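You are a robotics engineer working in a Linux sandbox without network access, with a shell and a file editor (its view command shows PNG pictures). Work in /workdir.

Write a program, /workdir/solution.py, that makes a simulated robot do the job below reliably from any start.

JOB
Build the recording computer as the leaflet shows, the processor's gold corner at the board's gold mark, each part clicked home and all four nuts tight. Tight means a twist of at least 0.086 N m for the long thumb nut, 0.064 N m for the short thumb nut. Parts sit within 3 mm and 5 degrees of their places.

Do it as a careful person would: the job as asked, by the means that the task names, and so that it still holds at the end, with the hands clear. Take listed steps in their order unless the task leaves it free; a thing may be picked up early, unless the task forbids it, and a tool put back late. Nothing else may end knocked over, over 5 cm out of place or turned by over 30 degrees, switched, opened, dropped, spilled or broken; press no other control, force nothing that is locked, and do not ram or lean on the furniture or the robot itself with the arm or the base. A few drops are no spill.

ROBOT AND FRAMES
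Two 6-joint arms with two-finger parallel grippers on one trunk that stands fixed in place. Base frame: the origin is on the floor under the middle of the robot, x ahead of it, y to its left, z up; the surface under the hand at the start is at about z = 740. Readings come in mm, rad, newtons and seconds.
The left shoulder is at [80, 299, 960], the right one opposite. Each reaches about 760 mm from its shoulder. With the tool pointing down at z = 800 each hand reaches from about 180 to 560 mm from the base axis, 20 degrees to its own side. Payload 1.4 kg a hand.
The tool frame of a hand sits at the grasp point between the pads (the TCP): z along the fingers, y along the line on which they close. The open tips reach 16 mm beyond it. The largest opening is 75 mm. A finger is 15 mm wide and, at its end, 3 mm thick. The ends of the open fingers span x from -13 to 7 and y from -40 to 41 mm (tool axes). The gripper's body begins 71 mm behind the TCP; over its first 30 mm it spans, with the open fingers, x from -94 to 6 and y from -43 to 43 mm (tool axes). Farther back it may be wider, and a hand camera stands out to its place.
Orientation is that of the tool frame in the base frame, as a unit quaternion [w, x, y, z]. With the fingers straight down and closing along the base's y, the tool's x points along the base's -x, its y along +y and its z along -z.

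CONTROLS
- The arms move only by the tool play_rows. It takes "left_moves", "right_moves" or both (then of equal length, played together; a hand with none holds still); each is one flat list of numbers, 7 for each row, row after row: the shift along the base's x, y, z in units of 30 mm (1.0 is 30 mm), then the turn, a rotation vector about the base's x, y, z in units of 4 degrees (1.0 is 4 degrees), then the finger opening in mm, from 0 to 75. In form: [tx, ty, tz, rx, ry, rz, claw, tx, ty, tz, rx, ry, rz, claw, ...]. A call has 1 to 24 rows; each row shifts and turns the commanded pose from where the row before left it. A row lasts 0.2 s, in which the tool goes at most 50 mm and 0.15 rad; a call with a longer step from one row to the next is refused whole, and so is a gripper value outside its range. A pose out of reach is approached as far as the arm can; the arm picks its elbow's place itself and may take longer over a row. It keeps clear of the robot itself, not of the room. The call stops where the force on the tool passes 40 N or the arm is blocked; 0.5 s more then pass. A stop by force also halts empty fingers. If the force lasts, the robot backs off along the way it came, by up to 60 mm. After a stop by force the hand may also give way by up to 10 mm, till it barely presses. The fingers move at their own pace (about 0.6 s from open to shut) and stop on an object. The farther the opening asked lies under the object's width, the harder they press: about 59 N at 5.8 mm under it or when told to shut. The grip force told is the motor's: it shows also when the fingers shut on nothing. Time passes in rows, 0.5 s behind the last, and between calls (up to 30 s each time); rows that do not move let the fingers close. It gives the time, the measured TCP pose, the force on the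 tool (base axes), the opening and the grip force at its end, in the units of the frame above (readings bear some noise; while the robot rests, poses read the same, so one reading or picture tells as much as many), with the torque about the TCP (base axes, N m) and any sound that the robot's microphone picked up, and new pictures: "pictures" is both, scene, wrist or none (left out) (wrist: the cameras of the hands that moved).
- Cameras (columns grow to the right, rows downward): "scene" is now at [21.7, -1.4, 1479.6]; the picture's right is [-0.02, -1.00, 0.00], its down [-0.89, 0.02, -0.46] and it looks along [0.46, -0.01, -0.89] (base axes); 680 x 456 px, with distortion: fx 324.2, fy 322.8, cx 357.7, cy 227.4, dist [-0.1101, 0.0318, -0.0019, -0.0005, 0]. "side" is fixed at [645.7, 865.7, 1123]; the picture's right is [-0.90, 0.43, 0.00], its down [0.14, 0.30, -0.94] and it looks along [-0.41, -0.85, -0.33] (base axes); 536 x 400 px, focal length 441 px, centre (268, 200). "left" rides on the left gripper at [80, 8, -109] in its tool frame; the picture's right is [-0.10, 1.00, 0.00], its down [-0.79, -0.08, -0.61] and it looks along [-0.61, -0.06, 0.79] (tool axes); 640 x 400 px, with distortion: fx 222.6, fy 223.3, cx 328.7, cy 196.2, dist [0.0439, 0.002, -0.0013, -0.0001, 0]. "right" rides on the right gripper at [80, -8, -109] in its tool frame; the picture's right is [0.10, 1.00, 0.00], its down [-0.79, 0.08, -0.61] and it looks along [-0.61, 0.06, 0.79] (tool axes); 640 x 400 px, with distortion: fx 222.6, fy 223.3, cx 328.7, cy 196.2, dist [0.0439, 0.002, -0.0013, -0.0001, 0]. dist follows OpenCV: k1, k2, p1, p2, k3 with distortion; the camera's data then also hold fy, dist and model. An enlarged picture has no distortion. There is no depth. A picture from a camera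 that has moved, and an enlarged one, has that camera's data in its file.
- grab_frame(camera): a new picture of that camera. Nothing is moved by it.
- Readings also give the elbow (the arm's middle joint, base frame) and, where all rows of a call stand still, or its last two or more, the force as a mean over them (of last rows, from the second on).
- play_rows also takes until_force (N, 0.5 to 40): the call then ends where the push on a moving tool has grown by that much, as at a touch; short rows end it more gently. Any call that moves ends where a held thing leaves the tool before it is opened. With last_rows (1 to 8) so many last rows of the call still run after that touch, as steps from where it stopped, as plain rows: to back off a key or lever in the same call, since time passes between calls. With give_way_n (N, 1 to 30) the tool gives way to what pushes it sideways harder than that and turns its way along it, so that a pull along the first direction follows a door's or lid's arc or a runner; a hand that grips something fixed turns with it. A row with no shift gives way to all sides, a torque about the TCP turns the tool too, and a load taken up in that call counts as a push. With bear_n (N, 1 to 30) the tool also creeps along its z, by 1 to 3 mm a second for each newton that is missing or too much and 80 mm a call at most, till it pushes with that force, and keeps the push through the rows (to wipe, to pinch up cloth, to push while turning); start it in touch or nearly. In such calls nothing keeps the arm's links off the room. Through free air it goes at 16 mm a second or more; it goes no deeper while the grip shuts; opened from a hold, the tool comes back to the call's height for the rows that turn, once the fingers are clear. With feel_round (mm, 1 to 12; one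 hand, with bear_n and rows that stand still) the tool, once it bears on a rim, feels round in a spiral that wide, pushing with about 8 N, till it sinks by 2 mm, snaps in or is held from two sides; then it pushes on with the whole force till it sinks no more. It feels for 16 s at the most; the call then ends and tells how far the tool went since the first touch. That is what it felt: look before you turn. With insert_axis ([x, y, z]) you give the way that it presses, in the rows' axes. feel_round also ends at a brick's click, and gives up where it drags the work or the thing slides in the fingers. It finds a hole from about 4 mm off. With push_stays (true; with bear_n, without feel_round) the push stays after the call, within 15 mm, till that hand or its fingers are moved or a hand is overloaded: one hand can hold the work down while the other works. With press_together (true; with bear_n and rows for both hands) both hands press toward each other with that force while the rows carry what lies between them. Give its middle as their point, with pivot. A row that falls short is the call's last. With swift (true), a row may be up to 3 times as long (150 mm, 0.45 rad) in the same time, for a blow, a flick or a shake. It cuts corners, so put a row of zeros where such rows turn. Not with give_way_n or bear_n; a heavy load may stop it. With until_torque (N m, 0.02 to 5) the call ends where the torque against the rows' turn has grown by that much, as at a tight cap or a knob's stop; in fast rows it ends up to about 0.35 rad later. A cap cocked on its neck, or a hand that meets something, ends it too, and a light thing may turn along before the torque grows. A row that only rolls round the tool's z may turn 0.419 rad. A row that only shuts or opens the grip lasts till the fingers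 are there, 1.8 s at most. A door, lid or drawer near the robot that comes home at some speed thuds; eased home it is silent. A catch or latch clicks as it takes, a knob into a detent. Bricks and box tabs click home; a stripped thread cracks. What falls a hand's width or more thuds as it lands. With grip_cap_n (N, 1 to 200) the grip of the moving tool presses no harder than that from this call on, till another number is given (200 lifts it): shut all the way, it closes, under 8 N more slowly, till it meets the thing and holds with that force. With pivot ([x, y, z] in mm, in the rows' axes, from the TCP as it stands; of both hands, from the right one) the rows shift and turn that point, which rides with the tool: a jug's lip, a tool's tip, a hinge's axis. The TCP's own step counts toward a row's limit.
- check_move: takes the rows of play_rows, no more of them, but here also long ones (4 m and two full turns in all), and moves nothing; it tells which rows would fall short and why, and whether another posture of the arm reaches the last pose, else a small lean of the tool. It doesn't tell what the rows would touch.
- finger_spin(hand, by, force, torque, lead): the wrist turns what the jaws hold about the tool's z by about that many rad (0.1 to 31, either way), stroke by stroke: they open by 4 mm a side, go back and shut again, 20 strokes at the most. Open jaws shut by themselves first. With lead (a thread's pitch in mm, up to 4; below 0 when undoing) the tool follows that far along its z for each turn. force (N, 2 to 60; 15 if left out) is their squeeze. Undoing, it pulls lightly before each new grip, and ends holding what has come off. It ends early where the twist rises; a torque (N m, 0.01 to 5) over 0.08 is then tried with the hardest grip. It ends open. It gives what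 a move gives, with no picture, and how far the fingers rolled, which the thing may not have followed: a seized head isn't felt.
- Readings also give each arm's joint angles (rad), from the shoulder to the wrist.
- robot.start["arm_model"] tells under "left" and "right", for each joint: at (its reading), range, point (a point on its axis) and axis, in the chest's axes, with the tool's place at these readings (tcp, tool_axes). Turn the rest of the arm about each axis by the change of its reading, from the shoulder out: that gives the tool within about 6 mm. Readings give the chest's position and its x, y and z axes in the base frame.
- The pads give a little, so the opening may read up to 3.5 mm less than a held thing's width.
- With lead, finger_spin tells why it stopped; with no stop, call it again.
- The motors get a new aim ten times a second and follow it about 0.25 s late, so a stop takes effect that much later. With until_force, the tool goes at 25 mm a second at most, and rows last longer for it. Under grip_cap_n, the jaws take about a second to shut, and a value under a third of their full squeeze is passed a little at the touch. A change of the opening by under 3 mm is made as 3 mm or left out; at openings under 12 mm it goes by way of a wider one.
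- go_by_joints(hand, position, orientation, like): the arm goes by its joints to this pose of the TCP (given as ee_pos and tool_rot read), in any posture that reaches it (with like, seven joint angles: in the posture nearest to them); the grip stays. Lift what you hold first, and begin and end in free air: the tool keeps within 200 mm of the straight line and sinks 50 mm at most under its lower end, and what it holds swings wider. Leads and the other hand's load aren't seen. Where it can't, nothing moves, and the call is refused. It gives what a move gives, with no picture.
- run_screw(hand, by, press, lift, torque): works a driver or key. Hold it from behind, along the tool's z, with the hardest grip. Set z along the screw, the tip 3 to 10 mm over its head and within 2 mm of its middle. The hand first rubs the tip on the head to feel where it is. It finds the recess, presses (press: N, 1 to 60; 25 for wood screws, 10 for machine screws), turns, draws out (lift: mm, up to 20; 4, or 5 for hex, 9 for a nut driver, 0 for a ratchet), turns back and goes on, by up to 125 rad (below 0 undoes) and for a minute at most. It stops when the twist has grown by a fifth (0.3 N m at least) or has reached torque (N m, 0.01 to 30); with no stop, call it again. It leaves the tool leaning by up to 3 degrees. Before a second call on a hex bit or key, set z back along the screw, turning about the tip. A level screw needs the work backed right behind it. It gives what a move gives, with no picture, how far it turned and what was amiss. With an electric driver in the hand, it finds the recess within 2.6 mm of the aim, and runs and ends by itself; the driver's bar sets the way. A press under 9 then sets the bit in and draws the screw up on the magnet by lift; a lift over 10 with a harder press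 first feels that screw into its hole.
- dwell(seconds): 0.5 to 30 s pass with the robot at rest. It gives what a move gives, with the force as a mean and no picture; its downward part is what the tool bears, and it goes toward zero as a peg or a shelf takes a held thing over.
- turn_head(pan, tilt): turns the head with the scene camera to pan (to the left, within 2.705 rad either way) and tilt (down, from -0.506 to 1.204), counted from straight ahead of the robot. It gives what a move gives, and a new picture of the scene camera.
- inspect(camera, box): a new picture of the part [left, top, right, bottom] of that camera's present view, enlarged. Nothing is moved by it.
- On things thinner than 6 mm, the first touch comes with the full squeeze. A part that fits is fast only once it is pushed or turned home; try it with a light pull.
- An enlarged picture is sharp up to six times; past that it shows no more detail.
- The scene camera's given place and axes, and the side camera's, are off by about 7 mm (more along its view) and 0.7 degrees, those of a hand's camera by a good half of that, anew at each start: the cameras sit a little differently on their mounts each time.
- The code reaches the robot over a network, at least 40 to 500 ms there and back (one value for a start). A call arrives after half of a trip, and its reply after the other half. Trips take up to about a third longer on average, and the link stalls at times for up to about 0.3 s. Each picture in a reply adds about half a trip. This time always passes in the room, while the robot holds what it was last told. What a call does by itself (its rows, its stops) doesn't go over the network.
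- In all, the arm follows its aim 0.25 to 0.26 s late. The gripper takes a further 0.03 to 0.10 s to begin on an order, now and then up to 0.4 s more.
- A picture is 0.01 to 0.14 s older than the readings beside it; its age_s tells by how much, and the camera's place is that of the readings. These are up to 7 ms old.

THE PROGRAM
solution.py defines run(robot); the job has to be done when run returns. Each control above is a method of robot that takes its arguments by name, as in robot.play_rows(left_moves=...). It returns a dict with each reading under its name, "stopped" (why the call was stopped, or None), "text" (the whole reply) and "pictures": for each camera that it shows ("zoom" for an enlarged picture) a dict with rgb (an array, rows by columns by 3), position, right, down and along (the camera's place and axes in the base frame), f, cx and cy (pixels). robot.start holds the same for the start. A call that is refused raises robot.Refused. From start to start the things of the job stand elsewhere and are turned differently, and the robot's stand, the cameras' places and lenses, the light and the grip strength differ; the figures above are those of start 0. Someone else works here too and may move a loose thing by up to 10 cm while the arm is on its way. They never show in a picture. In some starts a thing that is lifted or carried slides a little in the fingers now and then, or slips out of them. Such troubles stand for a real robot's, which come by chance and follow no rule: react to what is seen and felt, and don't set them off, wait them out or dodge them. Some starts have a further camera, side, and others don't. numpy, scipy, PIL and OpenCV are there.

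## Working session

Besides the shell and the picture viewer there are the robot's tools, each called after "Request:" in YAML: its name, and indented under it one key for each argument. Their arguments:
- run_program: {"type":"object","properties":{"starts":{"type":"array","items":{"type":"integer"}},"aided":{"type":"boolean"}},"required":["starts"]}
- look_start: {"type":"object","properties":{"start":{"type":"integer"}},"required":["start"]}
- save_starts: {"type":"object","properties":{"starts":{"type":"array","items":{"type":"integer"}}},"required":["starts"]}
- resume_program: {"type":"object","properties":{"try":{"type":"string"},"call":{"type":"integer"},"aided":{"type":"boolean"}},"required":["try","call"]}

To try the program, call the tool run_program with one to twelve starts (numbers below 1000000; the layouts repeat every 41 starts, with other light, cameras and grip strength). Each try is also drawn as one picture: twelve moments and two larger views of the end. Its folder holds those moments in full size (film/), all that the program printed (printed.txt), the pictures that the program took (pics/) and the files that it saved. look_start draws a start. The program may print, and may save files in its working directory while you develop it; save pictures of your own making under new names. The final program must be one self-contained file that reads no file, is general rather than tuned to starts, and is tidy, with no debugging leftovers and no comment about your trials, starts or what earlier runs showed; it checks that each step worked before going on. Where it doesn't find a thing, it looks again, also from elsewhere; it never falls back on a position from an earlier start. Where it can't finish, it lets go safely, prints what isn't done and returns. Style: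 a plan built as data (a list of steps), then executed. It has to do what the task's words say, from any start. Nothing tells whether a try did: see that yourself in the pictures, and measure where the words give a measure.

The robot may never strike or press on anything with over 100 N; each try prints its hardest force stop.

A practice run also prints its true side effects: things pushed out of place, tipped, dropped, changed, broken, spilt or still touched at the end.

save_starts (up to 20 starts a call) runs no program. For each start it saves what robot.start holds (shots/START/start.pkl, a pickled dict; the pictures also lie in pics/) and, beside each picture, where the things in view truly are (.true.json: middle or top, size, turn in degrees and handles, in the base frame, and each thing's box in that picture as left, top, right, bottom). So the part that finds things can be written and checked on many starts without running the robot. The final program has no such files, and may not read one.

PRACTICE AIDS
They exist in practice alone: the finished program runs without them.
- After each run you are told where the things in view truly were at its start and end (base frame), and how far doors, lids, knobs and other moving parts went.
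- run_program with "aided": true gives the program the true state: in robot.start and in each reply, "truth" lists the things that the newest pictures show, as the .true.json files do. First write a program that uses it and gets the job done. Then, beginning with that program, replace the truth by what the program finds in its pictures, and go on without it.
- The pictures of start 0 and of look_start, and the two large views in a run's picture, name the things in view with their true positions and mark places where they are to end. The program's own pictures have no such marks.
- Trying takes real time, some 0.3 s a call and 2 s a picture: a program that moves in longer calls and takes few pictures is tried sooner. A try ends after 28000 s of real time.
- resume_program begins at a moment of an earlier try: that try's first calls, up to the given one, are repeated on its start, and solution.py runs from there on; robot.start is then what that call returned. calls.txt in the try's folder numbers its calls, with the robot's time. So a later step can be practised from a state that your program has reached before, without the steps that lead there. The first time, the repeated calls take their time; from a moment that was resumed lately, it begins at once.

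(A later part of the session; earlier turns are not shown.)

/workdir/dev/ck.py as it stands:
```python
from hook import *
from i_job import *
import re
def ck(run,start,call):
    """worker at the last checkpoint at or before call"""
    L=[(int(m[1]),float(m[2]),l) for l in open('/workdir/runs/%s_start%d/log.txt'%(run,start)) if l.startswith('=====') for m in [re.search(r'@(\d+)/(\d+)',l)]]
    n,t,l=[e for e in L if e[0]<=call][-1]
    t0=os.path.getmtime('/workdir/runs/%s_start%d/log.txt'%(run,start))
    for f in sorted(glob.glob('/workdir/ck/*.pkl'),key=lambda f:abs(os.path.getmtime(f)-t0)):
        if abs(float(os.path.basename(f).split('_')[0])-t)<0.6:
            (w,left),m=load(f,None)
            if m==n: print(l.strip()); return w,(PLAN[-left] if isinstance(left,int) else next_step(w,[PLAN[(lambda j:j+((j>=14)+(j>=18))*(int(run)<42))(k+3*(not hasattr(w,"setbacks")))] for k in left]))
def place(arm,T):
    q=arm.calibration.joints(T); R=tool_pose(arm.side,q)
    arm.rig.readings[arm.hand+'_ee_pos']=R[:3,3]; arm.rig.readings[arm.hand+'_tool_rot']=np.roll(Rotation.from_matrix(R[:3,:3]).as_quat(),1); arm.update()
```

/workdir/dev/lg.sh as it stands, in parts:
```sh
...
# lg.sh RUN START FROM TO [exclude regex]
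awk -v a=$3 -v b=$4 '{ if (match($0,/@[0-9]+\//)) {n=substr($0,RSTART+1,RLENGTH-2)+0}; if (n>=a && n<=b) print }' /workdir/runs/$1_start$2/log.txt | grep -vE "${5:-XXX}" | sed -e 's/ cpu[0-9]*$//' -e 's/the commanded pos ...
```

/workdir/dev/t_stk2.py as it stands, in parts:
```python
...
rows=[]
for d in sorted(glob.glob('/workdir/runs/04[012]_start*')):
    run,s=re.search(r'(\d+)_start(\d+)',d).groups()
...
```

Request:
run_program:
  starts: [123,125,132,133,134,136,138,139,141,142,143,144]

```text
start 123: the program ran to its end; ended at 2358 s after 1145 calls; force stops 0; side effects: none; picture: runs/043_start123/film.png
truly, at the start (base frame, mm): open computer frame middle [380.0, 40.0, 791.0], turned -89.0 degrees; processor middle [437.0, -381.0, 769.0], turned -66.0 degrees; heat sink middle [447.0, -243.0, 760.0], turned 163.0 degrees; long thumb nut middle [220.0, -200.0, 773.0], turned 39.0 degrees; long thumb nut middle [250.0, -271.0, 773.0], turned 56.0 degrees; cooling fan middle [556.0, -252.0, 750.0], turned -92.0 degrees; memory stick middle [521.0, 365.0, 766.0], turned -94.0 degrees; memory stick middle [518.0, 331.0, 766.0], turned -94.0 degrees; memory stick middle [516.0, 299.0, 766.0], turned -94.0 degrees; memory stick middle [513.0, 267.0, 766.0], turned -94.0 degrees; chip cooler middle [613.0, -114.0, 750.0], turned -8.0 degrees; graphics card middle [330.0, 373.0, 780.0], turned -85.0 degrees; sound card middle [270.0, 387.0, 779.0], turned -85.0 degrees; short thumb nut middle [343.0, -302.0, 748.0], turned -158.0 degrees; short thumb nut middle [322.0, -401.0, 748.0], turned -3.0 degrees; drive middle [458.0, -429.0, 795.0], turned -66.0 degrees
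truly, at the end (base frame, mm): open computer frame middle [380.0, 40.0, 791.0], turned -89.0 degrees; processor middle [430.0, 59.0, 774.0], turned -89.0 degrees; heat sink middle [431.0, 57.0, 797.0], turned 91.0 degrees; long thumb nut middle [430.0, 6.0, 806.0], turned -23.0 degrees; long thumb nut middle [429.0, 110.0, 808.0], turned 16.0 degrees; cooling fan middle [431.0, 56.0, 823.0], turned 0.0 degrees; memory stick middle [420.0, 162.0, 786.0], turned -90.0 degrees; memory stick middle [421.0, 140.0, 786.0], turned -90.0 degrees; memory stick middle [422.0, -24.0, 786.0], turned -90.0 degrees; memory stick middle [422.0, -46.0, 786.0], turned -89.0 degrees; chip cooler middle [299.0, -25.0, 777.0], turned 91.0 degrees; graphics card middle [316.0, 120.0, 800.0], turned -90.0 degrees; sound card middle [272.0, 138.0, 800.0], turned -91.0 degrees; short thumb nut middle [320.0, 198.0, 841.0], turned -4.0 degrees; short thumb nut middle [275.0, 198.0, 841.0], turned 84.0 degrees; drive middle [411.0, -115.0, 803.0], turned -89.0 degrees
Setback at 'seat the heat sink': the heat sink is not as it was seen.
The computer is built.

start 125: the program ran to its end; ended at 3050 s after 1507 calls; force stops 0; side effects: none; picture: runs/043_start125/film.png
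truly, at the start (base frame, mm): open computer frame middle [306.0, 127.0, 791.0], turned -94.0 degrees; processor middle [389.0, -265.0, 769.0], turned -73.0 degrees; heat sink middle [529.0, -122.0, 760.0], turned 79.0 degrees; long thumb nut middle [268.0, -108.0, 763.0], turned -11.0 degrees; long thumb nut middle [218.0, -164.0, 773.0], turned -112.0 degrees; cooling fan middle [418.0, -122.0, 750.0], turned -96.0 degrees; memory stick middle [500.0, 457.0, 766.0], turned -74.0 degrees; memory stick middle [509.0, 424.0, 766.0], turned -74.0 degrees; memory stick middle [518.0, 393.0, 766.0], turned -74.0 degrees; memory stick middle [527.0, 362.0, 766.0], turned -74.0 degrees; chip cooler middle [353.0, -112.0, 750.0], turned 0.0 degrees; graphics card middle [288.0, 440.0, 780.0], turned -83.0 degrees; sound card middle [214.0, 537.0, 757.0], turned -93.0 degrees; short thumb nut middle [212.0, -261.0, 759.0], turned -144.0 degrees; short thumb nut middle [286.0, -208.0, 748.0], turned -92.0 degrees; drive middle [405.0, -315.0, 795.0], turned -73.0 degrees
truly, at the end (base frame, mm): open computer frame middle [336.0, 128.0, 791.0], turned -93.0 degrees; processor middle [387.0, 143.0, 774.0], turned -93.0 degrees; heat sink middle [388.0, 144.0, 797.0], turned 88.0 degrees; long thumb nut middle [390.0, 195.0, 806.0], turned -119.0 degrees; long thumb nut middle [384.0, 91.0, 808.0], turned -85.0 degrees; cooling fan middle [388.0, 145.0, 823.0], turned -93.0 degrees; memory stick middle [373.0, 40.0, 786.0], turned -93.0 degrees; memory stick middle [374.0, 62.0, 786.0], turned -93.0 degrees; memory stick middle [383.0, 225.0, 786.0], turned -93.0 degrees; memory stick middle [384.0, 247.0, 786.0], turned -93.0 degrees; chip cooler middle [251.0, 69.0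, 777.0], turned 87.0 degrees; graphics card middle [278.0, 212.0, 801.0], turned -93.0 degrees; sound card middle [235.0, 233.0, 800.0], turned -94.0 degrees; short thumb nut middle [242.0, 292.0, 841.0], turned 8.0 degrees; short thumb nut middle [287.0, 290.0, 841.0], turned 129.0 degrees; drive middle [359.0, -1.0, 803.0], turned -93.0 degrees
The computer is built.

start 132: the program ran to its end; ended at 2592 s after 1285 calls; force stops 0; side effects: none; picture: runs/043_start132/film.png
truly, at the start (base frame, mm): open computer frame middle [417.0, -6.0, 791.0], turned -2.0 degrees; processor middle [537.0, -227.0, 769.0], turned -59.0 degrees; heat sink middle [381.0, -250.0, 760.0], turned -88.0 degrees; long thumb nut middle [313.0, -197.0, 763.0], turned -66.0 degrees; long thumb nut middle [268.0, -234.0, 773.0], turned 125.0 degrees; cooling fan middle [307.0, -457.0, 750.0], turned 74.0 degrees; memory stick middle [462.0, 363.0, 766.0], turned -68.0 degrees; memory stick middle [474.0, 331.0, 766.0], turned -68.0 degrees; memory stick middle [486.0, 301.0, 766.0], turned -68.0 degrees; memory stick middle [498.0, 271.0, 766.0], turned -68.0 degrees; chip cooler middle [373.0, -369.0, 750.0], turned 7.0 degrees; graphics card middle [322.0, 379.0, 780.0], turned -91.0 degrees; sound card middle [377.0, 547.0, 748.0], turned -38.0 degrees; short thumb nut middle [220.0, -296.0, 748.0], turned 89.0 degrees; short thumb nut middle [309.0, -349.0, 748.0], turned -113.0 degrees; drive middle [563.0, -272.0, 795.0], turned -59.0 degrees
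truly, at the end (base frame, mm): open computer frame middle [417.0, -6.0, 791.0], turned -1.0 degrees; processor middle [400.0, 44.0, 774.0], turned -1.0 degrees; heat sink middle [401.0, 45.0, 797.0], turned 179.0 degrees; long thumb nut middle [452.0, 43.0, 806.0], turned -70.0 degrees; long thumb nut middle [348.0, 45.0, 808.0], turned -82.0 degrees; cooling fan middle [402.0, 45.0, 823.0], turned -91.0 degrees; memory stick middle [482.0, 34.0, 786.0], turned 178.0 degrees; memory stick middle [296.0, 39.0, 786.0], turned 179.0 degrees; memory stick middle [318.0, 38.0, 786.0], turned 178.0 degrees; memory stick middle [504.0, 34.0, 786.0], turned 179.0 degrees; chip cooler middle [479.0, -90.0, 777.0], turned 89.0 degrees; graphics card middle [334.0, -68.0, 800.0], turned -2.0 degrees; sound card middle [315.0, -111.0, 800.0], turned -3.0 degrees; short thumb nut middle [256.0, -61.0, 841.0], turned 96.0 degrees; short thumb nut middle [255.0, -106.0, 841.0], turned -73.0 degrees; drive middle [572.0, 20.0, 803.0], turned -1.0 degrees
The computer is built.

start 133: the program ran to its end; ended at 2266 s after 1337 calls; force stops 0; side effects: none; picture: runs/043_start133/film.png
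truly, at the start (base frame, mm): open computer frame middle [407.0, 41.0, 791.0], turned -87.0 degrees; processor middle [519.0, -271.0, 769.0], turned -115.0 degrees; heat sink middle [358.0, -226.0, 760.0], turned -86.0 degrees; long thumb nut middle [285.0, -201.0, 763.0], turned -28.0 degrees; long thumb nut middle [189.0, -264.0, 773.0], turned -97.0 degrees; cooling fan middle [361.0, -378.0, 750.0], turned -102.0 degrees; memory stick middle [506.0, 420.0, 766.0], turned -92.0 degrees; memory stick middle [504.0, 385.0, 766.0], turned -92.0 degrees; memory stick middle [503.0, 354.0, 766.0], turned -92.0 degrees; memory stick middle [502.0, 322.0, 766.0], turned -92.0 degrees; chip cooler middle [206.0, -113.0, 750.0], turned 141.0 degrees; graphics card middle [361.0, 427.0, 752.0], turned 96.0 degrees; sound card middle [220.0, 395.0, 779.0], turned -94.0 degrees; short thumb nut middle [275.0, -251.0, 748.0], turned -171.0 degrees; short thumb nut middle [275.0, -353.0, 748.0], turned -40.0 degrees; drive middle [496.0, -318.0, 795.0], turned -115.0 degrees
truly, at the end (base frame, mm): open computer frame middle [407.0, 41.0, 791.0], turned -87.0 degrees; processor middle [456.0, 61.0, 774.0], turned -87.0 degrees; heat sink middle [457.0, 60.0, 797.0], turned -87.0 degrees; long thumb nut middle [459.0, 9.0, 806.0], turned -169.0 degrees; long thumb nut middle [454.0, 113.0, 808.0], turned -20.0 degrees; cooling fan middle [457.0, 59.0, 823.0], turned 2.0 degrees; memory stick middle [443.0, 165.0, 786.0], turned -88.0 degrees; memory stick middle [444.0, 143.0, 786.0], turned -87.0 degrees; memory stick middle [451.0, -21.0, 786.0], turned -88.0 degrees; memory stick middle [453.0, -43.0, 786.0], turned -87.0 degrees; chip cooler middle [328.0, -27.0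, 777.0], turned -87.0 degrees; graphics card middle [340.0, 118.0, 800.0], turned -88.0 degrees; sound card middle [296.0, 136.0, 802.0], turned -88.0 degrees; short thumb nut middle [342.0, 197.0, 841.0], turned -6.0 degrees; short thumb nut middle [297.0, 195.0, 841.0], turned -85.0 degrees; drive middle [444.0, -113.0, 803.0], turned -88.0 degrees
The computer is built.

start 134: the program ran to its end; ended at 2290 s after 1224 calls; force stops 1, the hardest at 40 N; side effects: none; picture: runs/043_start134/film.png
truly, at the start (base frame, mm): open computer frame middle [328.0, -28.0, 791.0], turned -86.0 degrees; processor middle [478.0, -279.0, 769.0], turned -89.0 degrees; heat sink middle [298.0, -328.0, 760.0], turned -93.0 degrees; long thumb nut middle [237.0, -256.0, 763.0], turned -170.0 degrees; long thumb nut middle [210.0, -328.0, 773.0], turned 102.0 degrees; cooling fan middle [332.0, -510.0, 750.0], turned 132.0 degrees; memory stick middle [420.0, 335.0, 766.0], turned -86.0 degrees; memory stick middle [422.0, 301.0, 766.0], turned -86.0 degrees; memory stick middle [424.0, 269.0, 766.0], turned -86.0 degrees; memory stick middle [426.0, 237.0, 766.0], turned -86.0 degrees; chip cooler middle [516.0, -91.0, 750.0], turned 58.0 degrees; graphics card middle [275.0, 298.0, 780.0], turned -89.0 degrees; sound card middle [216.0, 316.0, 779.0], turned -89.0 degrees; short thumb nut middle [184.0, -397.0, 758.0], turned -95.0 degrees; short thumb nut middle [382.0, -417.0, 748.0], turned 20.0 degrees; drive middle [479.0, -331.0, 795.0], turned -89.0 degrees
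truly, at the end (base frame, mm): open computer frame middle [363.0, -32.0, 791.0], turned -84.0 degrees; processor middle [410.0, -9.0, 774.0], turned -84.0 degrees; heat sink middle [412.0, -10.0, 797.0], turned -84.0 degrees; long thumb nut middle [416.0, -61.0, 806.0], turned 152.0 degrees; long thumb nut middle [405.0, 43.0, 808.0], turned 133.0 degrees; cooling fan middle [412.0, -10.0, 823.0], turned -84.0 degrees; memory stick middle [391.0, 94.0, 786.0], turned -84.0 degrees; memory stick middle [394.0, 72.0, 786.0], turned -84.0 degrees; memory stick middle [411.0, -91.0, 786.0], turned -84.0 degrees; memory stick middle [413.0, -113.0, 786.0], turned -84.0 degrees; chip cooler middle [288.0, -104.0, 777.0], turned -174.0 degrees; graphics card middle [291.0, 42.0, 801.0], turned -84.0 degrees; sound card middle [246.0, 56.0, 801.0], turned -86.0 degrees; short thumb nut middle [288.0, 120.0, 841.0], turned -132.0 degrees; short thumb nut middle [244.0, 115.0, 841.0], turned 33.0 degrees; drive middle [409.0, -183.0, 803.0], turned -84.0 degrees
The computer is built.

start 136: the program ran to its end; ended at 3095 s after 1821 calls; force stops 0; side effects: none; picture: runs/043_start136/film.png
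truly, at the start (base frame, mm): open computer frame middle [458.0, -27.0, 791.0], turned -82.0 degrees; processor middle [600.0, -338.0, 769.0], turned -71.0 degrees; heat sink middle [419.0, -330.0, 760.0], turned -102.0 degrees; long thumb nut middle [278.0, -129.0, 763.0], turned 158.0 degrees; long thumb nut middle [300.0, -384.0, 773.0], turned -90.0 degrees; cooling fan middle [514.0, -509.0, 750.0], turned 139.0 degrees; memory stick middle [496.0, 332.0, 766.0], turned -89.0 degrees; memory stick middle [496.0, 297.0, 766.0], turned -89.0 degrees; memory stick middle [497.0, 265.0, 766.0], turned -89.0 degrees; memory stick middle [497.0, 233.0, 766.0], turned -89.0 degrees; chip cooler middle [367.0, -512.0, 750.0], turned 33.0 degrees; graphics card middle [364.0, 314.0, 780.0], turned -84.0 degrees; sound card middle [304.0, 328.0, 779.0], turned -84.0 degrees; short thumb nut middle [516.0, -300.0, 748.0], turned 77.0 degrees; short thumb nut middle [255.0, -493.0, 749.0], turned -91.0 degrees; drive middle [617.0, -387.0, 795.0], turned -71.0 degrees
truly, at the end (base frame, mm): open computer frame middle [457.0, -27.0, 791.0], turned -83.0 degrees; processor middle [505.0, -2.0, 774.0], turned -83.0 degrees; heat sink middle [506.0, -4.0, 797.0], turned -82.0 degrees; long thumb nut middle [511.0, -54.0, 806.0], turned 92.0 degrees; long thumb nut middle [498.0, 49.0, 808.0], turned 105.0 degrees; cooling fan middle [506.0, -4.0, 823.0], turned -173.0 degrees; memory stick middle [510.0, -107.0, 786.0], turned 98.0 degrees; memory stick middle [483.0, 99.0, 786.0], turned -83.0 degrees; memory stick middle [486.0, 78.0, 786.0], turned -83.0 degrees; memory stick middle [507.0, -85.0, 786.0], turned -83.0 degrees; chip cooler middle [384.0, -101.0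, 777.0], turned 7.0 degrees; graphics card middle [384.0, 44.0, 800.0], turned -83.0 degrees; sound card middle [339.0, 58.0, 800.0], turned -84.0 degrees; short thumb nut middle [379.0, 123.0, 841.0], turned 124.0 degrees; short thumb nut middle [335.0, 117.0, 841.0], turned 50.0 degrees; drive middle [507.0, -177.0, 803.0], turned -83.0 degrees
The computer is built.

start 138: the program ran to its end; ended at 2577 s after 1415 calls; force stops 0; side effects: none; picture: runs/043_start138/film.png
truly, at the start (base frame, mm): open computer frame middle [455.0, 14.0, 791.0], turned -80.0 degrees; processor middle [481.0, -280.0, 769.0], turned -88.0 degrees; heat sink middle [368.0, -278.0, 760.0], turned -101.0 degrees; long thumb nut middle [232.0, -141.0, 763.0], turned 68.0 degrees; long thumb nut middle [299.0, -279.0, 763.0], turned 41.0 degrees; cooling fan middle [409.0, -472.0, 750.0], turned -51.0 degrees; memory stick middle [515.0, 373.0, 766.0], turned -102.0 degrees; memory stick middle [508.0, 340.0, 766.0], turned -102.0 degrees; memory stick middle [501.0, 309.0, 766.0], turned -102.0 degrees; memory stick middle [495.0, 277.0, 766.0], turned -102.0 degrees; chip cooler middle [605.0, -411.0, 750.0], turned -74.0 degrees; graphics card middle [250.0, 174.0, 758.0], turned 173.0 degrees; sound card middle [271.0, 359.0, 779.0], turned -81.0 degrees; short thumb nut middle [268.0, -349.0, 758.0], turned -74.0 degrees; short thumb nut middle [335.0, -476.0, 748.0], turned 101.0 degrees; drive middle [483.0, -332.0, 795.0], turned -88.0 degrees
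truly, at the end (base frame, mm): open computer frame middle [454.0, 14.0, 791.0], turned -80.0 degrees; processor middle [501.0, 41.0, 774.0], turned -80.0 degrees; heat sink middle [502.0, 39.0, 797.0], turned -80.0 degrees; long thumb nut middle [509.0, -11.0, 806.0], turned -171.0 degrees; long thumb nut middle [492.0, 91.0, 808.0], turned 64.0 degrees; cooling fan middle [502.0, 39.0, 823.0], turned 10.0 degrees; memory stick middle [475.0, 141.0, 786.0], turned -81.0 degrees; memory stick middle [510.0, -64.0, 786.0], turned -80.0 degrees; memory stick middle [506.0, -42.0, 786.0], turned -80.0 degrees; memory stick middle [479.0, 120.0, 786.0], turned -81.0 degrees; chip cooler middle [384.0, -63.0, 777.0], turned -80.0 degrees; graphics card middle [378.0, 83.0, 801.0], turned -81.0 degrees; sound card middle [332.0, 95.0, 802.0], turned -81.0 degrees; short thumb nut middle [371.0, 161.0, 841.0], turned 77.0 degrees; short thumb nut middle [326.0, 154.0, 841.0], turned -161.0 degrees; drive middle [510.0, -134.0, 803.0], turned -80.0 degrees
The computer is built.

start 139: the program ran to its end; ended at 2005 s after 1257 calls; force stops 0; side effects: none; picture: runs/043_start139/film.png
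truly, at the start (base frame, mm): open computer frame middle [359.0, 123.0, 791.0], turned -93.0 degrees; processor middle [494.0, -262.0, 769.0], turned -104.0 degrees; heat sink middle [359.0, -140.0, 760.0], turned -177.0 degrees; long thumb nut middle [254.0, -113.0, 763.0], turned 85.0 degrees; long thumb nut middle [340.0, -213.0, 763.0], turned 43.0 degrees; cooling fan middle [249.0, -408.0, 750.0], turned 129.0 degrees; memory stick middle [547.0, 456.0, 766.0], turned -105.0 degrees; memory stick middle [538.0, 423.0, 766.0], turned -105.0 degrees; memory stick middle [529.0, 392.0, 766.0], turned -105.0 degrees; memory stick middle [521.0, 361.0, 766.0], turned -105.0 degrees; chip cooler middle [555.0, 127.0, 750.0], turned 164.0 degrees; graphics card middle [343.0, 478.0, 780.0], turned -84.0 degrees; sound card middle [283.0, 491.0, 779.0], turned -84.0 degrees; short thumb nut middle [386.0, -261.0, 748.0], turned -146.0 degrees; short thumb nut middle [333.0, -272.0, 748.0], turned -156.0 degrees; drive middle [481.0, -312.0, 795.0], turned -104.0 degrees
truly, at the end (base frame, mm): open computer frame middle [359.0, 123.0, 791.0], turned -93.0 degrees; processor middle [410.0, 138.0, 774.0], turned -93.0 degrees; heat sink middle [409.0, 140.0, 797.0], turned -93.0 degrees; long thumb nut middle [412.0, 191.0, 806.0], turned 127.0 degrees; long thumb nut middle [408.0, 87.0, 808.0], turned -107.0 degrees; cooling fan middle [409.0, 140.0, 823.0], turned 177.0 degrees; memory stick middle [397.0, 35.0, 786.0], turned -93.0 degrees; memory stick middle [398.0, 57.0, 786.0], turned -93.0 degrees; memory stick middle [406.0, 221.0, 787.0], turned -93.0 degrees; memory stick middle [407.0, 243.0, 786.0], turned -93.0 degrees; chip cooler middle [274.0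, 63.0, 777.0], turned 87.0 degrees; graphics card middle [300.0, 207.0, 801.0], turned -93.0 degrees; sound card middle [257.0, 227.0, 801.0], turned -94.0 degrees; short thumb nut middle [309.0, 284.0, 841.0], turned 173.0 degrees; short thumb nut middle [264.0, 287.0, 841.0], turned 132.0 degrees; drive middle [383.0, -5.0, 803.0], turned -93.0 degrees
The computer is built.

start 141: the program ran to its end; ended at 3668 s after 2415 calls; force stops 0; side effects: none; picture: runs/043_start141/film.png
truly, at the start (base frame, mm): open computer frame middle [508.0, 31.0, 791.0], turned 167.0 degrees; processor middle [573.0, -275.0, 769.0], turned -93.0 degrees; heat sink middle [472.0, -235.0, 760.0], turned -96.0 degrees; long thumb nut middle [334.0, -205.0, 773.0], turned -88.0 degrees; long thumb nut middle [335.0, -255.0, 773.0], turned -88.0 degrees; cooling fan middle [425.0, -444.0, 750.0], turned -128.0 degrees; memory stick middle [622.0, 351.0, 766.0], turned -117.0 degrees; memory stick middle [606.0, 321.0, 766.0], turned -117.0 degrees; memory stick middle [592.0, 292.0, 766.0], turned -117.0 degrees; memory stick middle [577.0, 264.0, 766.0], turned -117.0 degrees; chip cooler middle [588.0, -202.0, 750.0], turned -172.0 degrees; graphics card middle [412.0, 339.0, 780.0], turned -95.0 degrees; sound card middle [355.0, 363.0, 779.0], turned -95.0 degrees; short thumb nut middle [398.0, -250.0, 748.0], turned -162.0 degrees; short thumb nut middle [393.0, -355.0, 748.0], turned -82.0 degrees; drive middle [570.0, -327.0, 795.0], turned -93.0 degrees
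truly, at the end (base frame, mm): open computer frame middle [476.0, 27.0, 791.0], turned 163.0 degrees; processor middle [478.0, -26.0, 774.0], turned 163.0 degrees; heat sink middle [480.0, -27.0, 797.0], turned -16.0 degrees; long thumb nut middle [529.0, -41.0, 806.0], turned -169.0 degrees; long thumb nut middle [429.0, -11.0, 808.0], turned 20.0 degrees; cooling fan middle [480.0, -27.0, 823.0], turned -107.0 degrees; memory stick middle [581.0, -49.0, 786.0], turned 163.0 degrees; memory stick middle [560.0, -42.0, 786.0], turned 163.0 degrees; memory stick middle [382.0, 12.0, 786.0], turned 163.0 degrees; memory stick middle [403.0, 5.0, 786.0], turned 163.0 degrees; chip cooler middle [439.0, 124.0, 777.0], turned -107.0 degrees; graphics card middle [572.0, 64.0, 800.0], turned 163.0 degrees; sound card middle [602.0, 100.0, 800.0], turned 162.0 degrees; short thumb nut middle [658.0, 79.0, 841.0], turned -92.0 degrees; short thumb nut middle [645.0, 36.0, 841.0], turned 142.0 degrees; drive middle [346.0, 35.0, 803.0], turned -17.0 degrees
Given up: out of time. Not done: click in drive 2.

start 142: the program ran to its end; ended at 2397 s after 1231 calls; force stops 0; side effects: none; picture: runs/043_start142/film.png
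truly, at the start (base frame, mm): open computer frame middle [368.0, 26.0, 791.0], turned -96.0 degrees; processor middle [549.0, -284.0, 769.0], turned -102.0 degrees; heat sink middle [397.0, -290.0, 760.0], turned 39.0 degrees; long thumb nut middle [228.0, -278.0, 773.0], turned 179.0 degrees; long thumb nut middle [251.0, -318.0, 773.0], turned -87.0 degrees; cooling fan middle [643.0, -176.0, 750.0], turned -111.0 degrees; memory stick middle [475.0, 349.0, 766.0], turned -90.0 degrees; memory stick middle [475.0, 315.0, 766.0], turned -90.0 degrees; memory stick middle [475.0, 283.0, 766.0], turned -90.0 degrees; memory stick middle [475.0, 251.0, 766.0], turned -90.0 degrees; chip cooler middle [547.0, -494.0, 750.0], turned 47.0 degrees; graphics card middle [305.0, 349.0, 780.0], turned -81.0 degrees; sound card middle [541.0, 461.0, 748.0], turned 148.0 degrees; short thumb nut middle [290.0, -339.0, 749.0], turned 97.0 degrees; short thumb nut middle [360.0, -410.0, 748.0], turned 65.0 degrees; drive middle [539.0, -335.0, 795.0], turned -102.0 degrees
truly, at the end (base frame, mm): open computer frame middle [368.0, 26.0, 791.0], turned -96.0 degrees; processor middle [419.0, 38.0, 774.0], turned -96.0 degrees; heat sink middle [419.0, 40.0, 797.0], turned 84.0 degrees; long thumb nut middle [425.0, 91.0, 806.0], turned 60.0 degrees; long thumb nut middle [414.0, -13.0, 808.0], turned 140.0 degrees; cooling fan middle [419.0, 41.0, 823.0], turned -6.0 degrees; memory stick middle [401.0, -64.0, 786.0], turned -96.0 degrees; memory stick middle [403.0, -42.0, 786.0], turned -96.0 degrees; memory stick middle [420.0, 121.0, 786.0], turned -96.0 degrees; memory stick middle [422.0, 143.0, 786.0], turned -96.0 degrees; chip cooler middle [280.0, -29.0,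 777.0], turned -96.0 degrees; graphics card middle [314.0, 113.0, 800.0], turned -96.0 degrees; sound card middle [272.0, 136.0, 800.0], turned -97.0 degrees; short thumb nut middle [283.0, 195.0, 841.0], turned 62.0 degrees; short thumb nut middle [327.0, 191.0, 841.0], turned 144.0 degrees; drive middle [384.0, -103.0, 803.0], turned -96.0 degrees
The computer is built.

start 143: the program ran to its end; ended at 2230 s after 1196 calls; force stops 0; side effects: none; picture: runs/043_start143/film.png
truly, at the start (base frame, mm): open computer frame middle [406.0, 115.0, 791.0], turned -96.0 degrees; processor middle [518.0, -217.0, 769.0], turned -84.0 degrees; heat sink middle [400.0, -222.0, 760.0], turned -92.0 degrees; long thumb nut middle [274.0, -118.0, 763.0], turned 146.0 degrees; long thumb nut middle [225.0, -203.0, 773.0], turned 135.0 degrees; cooling fan middle [486.0, -435.0, 750.0], turned 135.0 degrees; memory stick middle [473.0, 480.0, 766.0], turned -73.0 degrees; memory stick middle [483.0, 447.0, 766.0], turned -73.0 degrees; memory stick middle [492.0, 417.0, 766.0], turned -73.0 degrees; memory stick middle [502.0, 386.0, 766.0], turned -73.0 degrees; chip cooler middle [491.0, -137.0, 750.0], turned 47.0 degrees; graphics card middle [333.0, 430.0, 780.0], turned -99.0 degrees; sound card middle [278.0, 458.0, 779.0], turned -99.0 degrees; short thumb nut middle [222.0, -242.0, 758.0], turned -65.0 degrees; short thumb nut middle [299.0, -227.0, 748.0], turned 39.0 degrees; drive middle [523.0, -268.0, 795.0], turned -84.0 degrees
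truly, at the end (base frame, mm): open computer frame middle [405.0, 115.0, 791.0], turned -96.0 degrees; processor middle [456.0, 128.0, 774.0], turned -96.0 degrees; heat sink middle [456.0, 129.0, 797.0], turned -96.0 degrees; long thumb nut middle [462.0, 180.0, 806.0], turned 44.0 degrees; long thumb nut middle [451.0, 76.0, 808.0], turned -124.0 degrees; cooling fan middle [456.0, 130.0, 823.0], turned -96.0 degrees; memory stick middle [438.0, 25.0, 786.0], turned -96.0 degrees; memory stick middle [440.0, 47.0, 786.0], turned -96.0 degrees; memory stick middle [457.0, 210.0, 786.0], turned -96.0 degrees; memory stick middle [459.0, 232.0, 786.0], turned -96.0 degrees; chip cooler middle [317.0, 60.0, 777.0], turned 174.0 degrees; graphics card middle [351.0, 202.0, 800.0], turned -96.0 degrees; sound card middle [310.0, 226.0, 800.0], turned -98.0 degrees; short thumb nut middle [319.0, 284.0, 841.0], turned -178.0 degrees; short thumb nut middle [364.0, 280.0, 841.0], turned -163.0 degrees; drive middle [422.0, -14.0, 803.0], turned -96.0 degrees
The computer is built.

start 144: the program ran to its end; ended at 1932 s after 1148 calls; force stops 0; side effects: none; picture: runs/043_start144/film.png
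truly, at the start (base frame, mm): open computer frame middle [363.0, 13.0, 791.0], turned -89.0 degrees; processor middle [435.0, -320.0, 769.0], turned -90.0 degrees; heat sink middle [400.0, -218.0, 760.0], turned 174.0 degrees; long thumb nut middle [193.0, -167.0, 763.0], turned 116.0 degrees; long thumb nut middle [205.0, -295.0, 773.0], turned -90.0 degrees; cooling fan middle [296.0, -469.0, 750.0], turned 5.0 degrees; memory stick middle [461.0, 336.0, 766.0], turned -84.0 degrees; memory stick middle [465.0, 302.0, 766.0], turned -84.0 degrees; memory stick middle [468.0, 270.0, 766.0], turned -84.0 degrees; memory stick middle [471.0, 239.0, 766.0], turned -84.0 degrees; chip cooler middle [578.0, -397.0, 750.0], turned 66.0 degrees; graphics card middle [279.0, 345.0, 780.0], turned -104.0 degrees; sound card middle [482.0, 468.0, 748.0], turned -158.0 degrees; short thumb nut middle [275.0, -353.0, 748.0], turned -134.0 degrees; short thumb nut middle [320.0, -410.0, 748.0], turned 60.0 degrees; drive middle [435.0, -372.0, 795.0], turned -90.0 degrees
truly, at the end (base frame, mm): open computer frame middle [363.0, 13.0, 791.0], turned -89.0 degrees; processor middle [412.0, 33.0, 774.0], turned -89.0 degrees; heat sink middle [412.0, 31.0, 797.0], turned 91.0 degrees; long thumb nut middle [413.0, -20.0, 806.0], turned 18.0 degrees; long thumb nut middle [411.0, 84.0, 808.0], turned 45.0 degrees; cooling fan middle [412.0, 31.0, 823.0], turned 1.0 degrees; memory stick middle [401.0, 136.0, 786.0], turned -89.0 degrees; memory stick middle [402.0, 114.0, 786.0], turned -89.0 degrees; memory stick middle [406.0, -50.0, 786.0], turned -88.0 degrees; memory stick middle [406.0, -72.0, 786.0], turned -89.0 degrees; chip cooler middle [282.0, -53.0, 777.0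], turned -179.0 degrees; graphics card middle [297.0, 93.0, 800.0], turned -89.0 degrees; sound card middle [254.0, 110.0, 800.0], turned -90.0 degrees; short thumb nut middle [301.0, 171.0, 841.0], turned 22.0 degrees; short thumb nut middle [256.0, 170.0, 841.0], turned -82.0 degrees; drive middle [396.0, -141.0, 803.0], turned -89.0 degrees
The computer is built.
```

```bash
cd /workdir/dev; grep -H "TROUBLE\|FAILED" ../runs/043_start*/log.txt | sed 's/.*start//; s/\/log.txt:TROUBLE//' | cut -c1-120; grep -E "=====|^route" ../runs/043_start141/log.txt | cut -c1-90; sed -i 's/04\[012\]_start/043_start/' t_stk2.py; for s in 125 132 133 134 136 138 139 141 142 144; do echo -n "$s: "; awk '/=====/{m=/memory/} m&&/^ lower/{n++} m&&/hint/{printf "%s ",$2} /=====/&&n{printf "(%d) ",n; n=0}' ../runs/043_start$s/log.txt; echo; done
```

```text
125 Trouble the processor does not go home @282/461 cpu68
125 Astray the sound card is not as it was seen @1024/1967 cpu324
125 Trouble the sound card is not to be made out in the other hand @1072/2096 cpu363
133 Astray the fan is not as it was seen @458/835 cpu122
134 Trouble the left arm did not get there @750/1375 cpu231
136 Trouble the left arm did not get there @540/1018 cpu198
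136 Trouble the right arm did not get there @877/1479 cpu241
136 Trouble the memory stick does not go home @1105/1819 cpu271
138 Astray the nut is not between the fingers @238/356 cpu113
138 Trouble the left arm did not get there @271/395 cpu121
141 Trouble the processor sits askew @168/218 cpu65
141 Trouble the memory stick does not go home @940/1400 cpu340
141 Trouble the memory stick does not go home @1302/1949 cpu537
141 Trouble the memory stick has turned in the hand @1372/2041 cpu547
141 Astray the sound card has left the hand @1687/2533 cpu636
===== survey the table @1/1 cpu1
===== calibrate the hands @32/43 cpu39
===== find the hidden parts @58/82 cpu45
===== seat the processor @65/90 cpu47
route 3.2 ['r0', 'r0', 'r15', 'r15'] @65/90 cpu50
route 0.9 ['r16', 'r15'] @168/218 cpu69
===== seat the heat sink @209/268 cpu76
route 0.7 ['r30', 'r30'] @209/268 cpu80
===== screw on long nut 1 @252/330 cpu88
route 1.6 ['r30', 'r30'] @252/330 cpu91
===== screw on long nut 2 @424/648 cpu102
route 0.0 ['r0', 'r0'] @424/648 cpu105
===== bring the frame into easy reach @538/850 cpu116
===== click in the fan @585/901 cpu125
route 0.2 ['r15', 'r15'] @585/901 cpu129
===== click in memory stick 3 @642/972 cpu135
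route 9.1 ['l60', 'la56', 'ra44', 'r30'] @642/972 cpu303
route 7.7 ['r22', 'ra42', 'la60', 'la41', 'ra78', 'r30'] @940/1400 cpu352
===== click in memory stick 1 @1009/1524 cpu361
route 11.2 ['l60', 'la55', 'ra47', 'r30'] @1009/1524 cpu501
route 3.2 ['r14', 'r16'] @1302/1949 cpu538
route 7.9 ['r7', 'ra45', 'la83', 'la41', 'ra78', 'r30'] @1372/2041 cpu558
===== click in memory stick 2 @1434/2164 cpu567
route 2.4 ['l16', 'l15'] @1434/2164 cpu577
===== click in memory stick 4 @1510/2281 cpu589
route 1.6 ['l15', 'l15'] @1510/2281 cpu598
===== click in the chip cooler @1563/2355 cpu605
route 1.1 ['r30', 'r30'] @1563/2355 cpu609
===== bring the cards' slots into easy reach @1617/2429 cpu616
===== click in the graphics card @1619/2430 cpu616
route 0.7 ['l30', 'l30'] @1619/2430 cpu621
===== click in the sound card @1670/2504 cpu627
route 0.7 ['l30', 'l30'] @1670/2504 cpu633
route 7.9 ['l31', 'l30', 'r45', 'ra42', 'la43', 'l30'] @1716/2541 cpu677
===== screw on short nut 2 @1809/2717 cpu691
route 3.7 ['l45', 'l45'] @1809/2717 cpu706
===== screw on short nut 1 @2066/3104 cpu716
route 9.4 ['r30', 'r45', 'r30', 'r60'] @2066/3104 cpu727
===== bring the bays into easy reach @2368/3583 cpu744
===== click in drive 1 @2370/3585 cpu744
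route 0.2 ['r15', 'r15'] @2370/3585 cpu756
125: (1) (1) (1) (1) 
132: (1) (1) (1) (1) 
133: (1) (1) (1) (1) 
134: (1) (1) (1) (1) 
136: -9.2 -0.4 0.4 0.4 0.2 -1.6 0.2 0.6 -0.3 -0.3 -0.0 -0.0 -0.2 0.1 -0.1 1.7 (18) (1) (1) (1) 
138: (1) -0.9 (2) (1) (1) 
139: (1) (1) (1) (1) 
141: 5.0 4.4 -0.1 -0.4 -0.5 -0.2 -0.1 5.4 (9) 4.1 5.0 0.7 0.1 5.4 -0.8 2.0 -0.2 4.8 4.9 (11) 2.7 (2) (1) 
142: (1) (1) (1) 1.3 (2) 
144: (1) (1) (1) (1) 
```

```bash
cd /workdir/dev; grep -E "=====|^route" ../runs/043_start136/log.txt | cut -c1-90 | paste -sd' ' | sed 's/===== /\n/g; s/ cpu[0-9]*//g'; grep -i "force\|stopped" ../runs/043_start134/texts.txt | grep -v "until\|grown" | head -5 | cut -c1-300
```

```text
survey the table @1/1 
calibrate the hands @33/45 
find the hidden parts @59/85 
seat the processor @69/119 route 3.3 ['r15', 'r15', 'l15', 'l15'] @69/119 
seat the heat sink @144/233 route 0.6 ['r15', 'r15'] @144/233 
screw on long nut 2 @190/305 route 0.4 ['r15', 'r15'] @190/305 
screw on long nut 1 @323/587 route 1.6 ['r30', 'r30'] @323/587 
bring the frame into easy reach @433/820 
click in the fan @435/822 route 0.6 ['r15', 'r15'] @435/822 
click in memory stick 4 @488/899 route 7.0 ['l30', 'l30'] @488/899 route 9.8 ['l19', 'la38', 'ra37', 'r45'] @540/1018 route 6.4 ['r45', 'r45'] @877/1479 route 7.5 ['r45', 'ra64', 'la72', 'la77', 'ra58', 'r15'] @1105/1819 
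click in memory stick 2 @1172/1944 route 4.2 ['l30', 'l30'] @1172/1944 
click in memory stick 1 @1221/2040 route 2.1 ['l15', 'l15'] @1221/2040 
click in memory stick 3 @1267/2111 route 1.7 ['l4', 'l0'] @1267/2111 
click in the chip cooler @1312/2171 route 0.0 ['r0', 'r0'] @1312/2171 
bring the cards' slots into easy reach @1358/2239 
click in the graphics card @1360/2240 route 0.0 ['l0', 'l0'] @1360/2240 
click in the sound card @1410/2316 route 0.0 ['l0', 'l0'] @1410/2316 
screw on short nut 1 @1454/2385 route 0.8 ['r15', 'r15'] @1454/2385 
screw on short nut 2 @1590/2660 route 3.6 ['r54', 'r37'] @1590/2660 
bring the bays into easy reach @1732/2950 
click in drive 2 @1734/2951 route 0.7 ['r30', 'r30'] @1734/2951 
click in drive 1 @1775/3019 route 0.9 ['r30', 'r30'] @1775/3019
289 stopped in row 3 (right hand): the torque grew by the amount asked; the commanded pose is now the measured one
399 stopped in row 18 (left hand): the torque grew by the amount asked; the commanded pose is now the measured one
750 stopped in row 1 (left hand): the force on the tool passed its limit at 40 N (the readings are from after the stop); the commanded pose is now the measured one
966 stopped in row 5 (left hand): the torque grew by the amount asked; the commanded pose is now the measured one
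970 stopped in row 3 (left hand): the torque grew by the amount asked; the commanded pose is now the measured one
```

```bash
cd /workdir/dev; awk '/===== click in memory stick 3/,/===== click in memory stick 2/' ../runs/043_start141/log.txt | grep -E "route|lower|TROUBLE|press (12)|snap|hint|travel.*tilt" | cut -c1-125 | head -90; cat > t_tr.py <<'E'
import sys,re,glob,json
from ck import *
E
ls ../runs/043_start141 | head -20
```

```text
route 9.1 ['l60', 'la56', 'ra44', 'r30'] @642/972 cpu303
 travel right 37 [ 215. -560. 1000.] tilt 9 @642/972 cpu303
 travel left 29 [611.3 341.8 814.8] tilt 60 @644/1011 cpu304
 travel left 24 [415.6   4.6 971.1] tilt 56 @659/1029 cpu305
 travel right 25 [404.4 -86.8 988.9] tilt 44 @660/1035 cpu306
 travel left 37 [ 215.  560. 1000.] tilt 9 @673/1052 cpu307
 travel right 24 [ 560.7 -120.3  838.4] tilt 30 @677/1062 cpu308
 lower h 6.5 F [-4.3 -2.7  3. ] [ 0.8 -0.4  0.6] [0.0 -0.0 -0.1|0.1 0.8 6.5] @692/1079 cpu310
  press 12 [-2.9 -1.5 15.5] [ 2.6 -0.3  0.4] [-1.1 0.5 -0.5|-3.0 -2.9 -3.1]
  hint 5.0
 travel right 6 [ 560.9 -119.7  838. ] tilt 26 @706/1103 cpu312
 lower h 6.4 F [5.5 1.  3.3] [1.4 0.  0. ] [0.3 0.1 0.0|0.1 0.4 6.4] @729/1125 cpu314
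  press 12 [ 2.5  1.  12.5] [ 3.5 -0.4  0.4] [-0.9 -0.1 -0.4|-2.7 -4.6 -2.2]
  hint 4.4
 travel right 6 [ 560.7 -120.3  838. ] tilt 22 @743/1149 cpu316
 lower h 7.3 F [4.  2.2 6.1] [-1.2  0.6 -0.2] [0.1 0.1 -0.0|-0.1 -0.5 7.3] @757/1163 cpu318
  press 12 [-4.   0.9 14.5] [0.1 0.8 0. ] [-2.0 0.6 -0.8|-3.8 -9.2 3.8]
  hint -0.1
 travel right 3 [ 560.8 -121.   838.3] tilt 22 @771/1187 cpu320
 lower h 6.0 F [-2.8  0.2  2.2] [-0.5  0.4 -0.1] [-0.0 0.2 -0.0|-1.2 -0.9 6.0] @794/1208 cpu322
  press 12 [ 3.   1.1 14.8] [-0.2  1.3  0. ] [-1.4 0.4 -0.2|-2.0 -5.4 3.1]
  hint -0.4
 travel right 3 [ 561.2 -119.9  838.2] tilt 22 @808/1232 cpu324
 lower h 6.4 F [7.  2.  5.4] [-1.6  1.6  0. ] [-0.0 0.2 -0.3|-0.7 -0.2 6.4] @829/1252 cpu326
  press 12 [ 3.1  0.9 16.6] [-0.4  1.9 -0.2] [-2.0 0.6 -0.3|-1.9 -6.6 3.1]
  hint -0.5
 travel right 2 [ 559.7 -121.3  837.9] tilt 22 @843/1276 cpu328
 lower h 5.8 F [-8.2 -3.2  0.9] [-0.1 -0.2  0. ] [-0.2 0.3 -0.0|-0.9 0.1 5.8] @859/1291 cpu331
  press 12 [ 2.3  1.4 17.3] [-0.6  1.3 -0.9] [-2.0 0.1 -0.1|-3.7 -7.1 2.5]
  hint -0.2
 travel right 3 [ 562.  -120.6  837.8] tilt 22 @873/1315 cpu332
 lower h 6.9 F [5.4 0.9 4. ] [-0.8  0.4  0.2] [0.0 -0.2 0.2|-0.7 -0.1 6.9] @895/1335 cpu335
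  press 12 [-4.6  0.1 15.5] [-0.7  1.  -0.6] [-1.9 1.1 -0.4|-3.1 -6.9 3.2]
  hint -0.1
 travel right 2 [ 560.4 -119.1  837.9] tilt 22 @909/1359 cpu336
 lower h 5.9 F [5.  0.7 1.7] [0.6 0.  0.2] [0.1 -0.6 0.2|0.7 0.6 5.9] @927/1375 cpu339
  press 12 [-4.3 -1.3  6.9] [ 3.8 -1.2 -0.7] [-1.5 0.4 -0.1|-2.2 -2.5 -1.7]
  hint 5.4
TROUBLE Trouble the memory stick does not go home @940/1400 cpu340
route 7.7 ['r22', 'ra42', 'la60', 'la41', 'ra78', 'r30'] @940/1400 cpu352
 travel right 22 [397.3 -56.4 955.8] tilt 42 @940/1400 cpu352
 travel left 33 [437.   47.2 981.1] tilt 60 @941/1419 cpu353
 travel right 24 [ 215. -560. 1000.] tilt 9 @954/1438 cpu354
 travel left 15 [453.8  -2.2 977.4] tilt 41 @956/1444 cpu354
 travel right 38 [400.6 -65.  967.8] tilt 77 @957/1448 cpu355
 travel left 24 [ 215.  560. 1000.] tilt 9 @970/1469 cpu356
 travel right 43 [576.7 -67.4 838.6] tilt 30 @973/1474 cpu357
 lower h 5.3 F [-2.9 -0.6  1. ] [-0.2  0.  -0.1] [0.3 -0.2 0.2|-0.2 0.0 5.3] @996/1504 cpu360
  press 12 [-5.1 -2.5 13. ] [-0.1  0.2 -0.6] [-0.3 0.1 0.1|-1.7 -2.1 -0.2]
  press 16 [ 2.2  1.4 15.2] [-3.   2.1 -0.3] [-0.5 -0.1 0.0|-2.6 -3.2 -3.9] heard: snap
route 11.2 ['l60', 'la55', 'ra47', 'r30'] @1009/1524 cpu501
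 travel right 39 [ 215. -560. 1000.] tilt 9 @1009/1524 cpu501
 travel left 30 [593.9 309.8 815.2] tilt 60 @1011/1563 cpu501
 travel left 24 [411.1  -3.3 976.4] tilt 55 @1027/1582 cpu503
 travel right 25 [439.1 -90.6 987.7] tilt 47 @1028/1588 cpu503
 travel left 34 [ 215.  560. 1000.] tilt 9 @1044/1608 cpu504
 travel right 21 [ 539.3 -114.7  839. ] tilt 30 @1048/1616 cpu505
 lower h 6.1 F [-2.8 -1.5  2.2] [ 0.2 -0.3  0.3] [0.4 0.2 0.3|-0.0 0.3 6.1] @1065/1635 cpu509
  press 12 [-2.7 -0.7 14.9] [1.  0.8 0.3] [-0.6 0.9 0.0|-2.7 -2.8 -3.1]
  hint 4.1
 travel right 6 [ 540.  -112.7  838.2] tilt 27 @1079/1659 cpu510
 lower h 5.8 F [-1.3 -0.7  2.8] [0.4 0.3 0. ] [0.3 0.2 -0.2|-0.0 -0.3 5.8] @1090/1670 cpu513
  press 12 [-3.8 -1.5 12.6] [ 4.8 -1.6  0.4] [-1.3 0.7 -0.4|-2.4 -4.5 -3.0]
  hint 5.0
 travel right 6 [ 539.7 -113.6  838.4] tilt 22 @1104/1694 cpu514
 lower h 6.8 F [ 2.5 -0.7  6.3] [-1.3  1.4  0.5] [0.2 -0.3 -0.1|0.0 -0.1 6.8] @1123/1712 cpu517
  press 12 [ 2.9  2.4 15.1] [-0.6  1.5  0.4] [-1.2 0.8 -0.2|-3.6 -3.3 4.1]
  hint 0.7
 travel right 4 [ 539.7 -114.9  838.1] tilt 22 @1137/1736 cpu518
 lower h 7.3 F [5.  1.5 6.7] [-1.4  1.5  0.2] [0.2 -0.1 0.2|-0.5 -0.7 7.3] @1152/1751 cpu521
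  press 12 [-2.5  0.1 16.9] [-0.2  1.5 -0.3] [-1.4 0.8 -0.2|-2.4 -6.5 3.8]
  hint 0.1
 travel right 4 [ 540.1 -113.3  838.3] tilt 22 @1166/1776 cpu522
 lower h 6.8 F [0.1 0.1 2.1] [0.1 0.3 0.2] [0.2 0.2 0.2|0.0 0.8 6.8] @1185/1793 cpu525
  press 12 [ 3.4  2.2 10.4] [1.6 0.2 0.1] [-0.9 0.4 -0.1|-3.0 -1.8 -1.7]
  hint 5.4
 travel right 8 [ 539.7 -114.4  837.7] tilt 17 @1199/1818 cpu526
 lower h 6.7 F [1.8 1.3 6.2] [-1.   0.9  0.3] [0.1 -0.1 -0.1|0.9 0.3 6.7] @1226/1843 cpu529
  press 12 [-3.8  0.1 18.6] [-0.1  1.3  0.1] [-1.3 0.6 -0.3|-2.4 -4.6 3.1]
  hint -0.8
 travel right 2 [ 541.1 -114.8  838.2] tilt 18 @1240/1868 cpu530
 lower h 7.2 F [2.9 1.7 5.2] [-0.8  0.7  0. ] [0.1 -0.2 -0.2|0.0 -0.7 7.2] @1257/1884 cpu533
  press 12 [-4.8 -2.7 11.1] [ 5.1 -1.7  0.4] [-2.0 0.3 -0.3|-1.6 -8.0 -2.4]
  hint 2.0
 travel right 6 [ 540.8 -115.9  837.8] tilt 16 @1271/1908 cpu534
 lower h 7.3 F [2.1 1.2 3.5] [-0.5  0.7  0. ] [-0.0 0.2 -0.1|-0.8 -0.5 7.3] @1289/1925 cpu536
  press 12 [ 1.3  2.1 16.5] [-0.9  1.6 -0.7] [-2.3 -0.2 0.1|-3.4 -6.1 4.1]
  hint -0.2
TROUBLE Trouble the memory stick does not go home @1302/1949 cpu537
route 3.2 ['r14', 'r16'] @1302/1949 cpu538
calls.txt
d0031_survey.pkl
d0584_survey.pkl
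d1716_survey.pkl
film
film.png
log.txt
o0031_1survey.jpg
o0061_2sight.jpg
o0064_3sight.jpg
o0069_4sight.jpg
o0073_5sight.jpg
o0082_6hold.jpg
o0086_7hold.jpg
o0093_8sight.jpg
o0096_9sight.jpg
o0110_0hold.jpg
o0116_1hold.jpg
o0116_2hold.jpg
o0122_3hold.jpg
```

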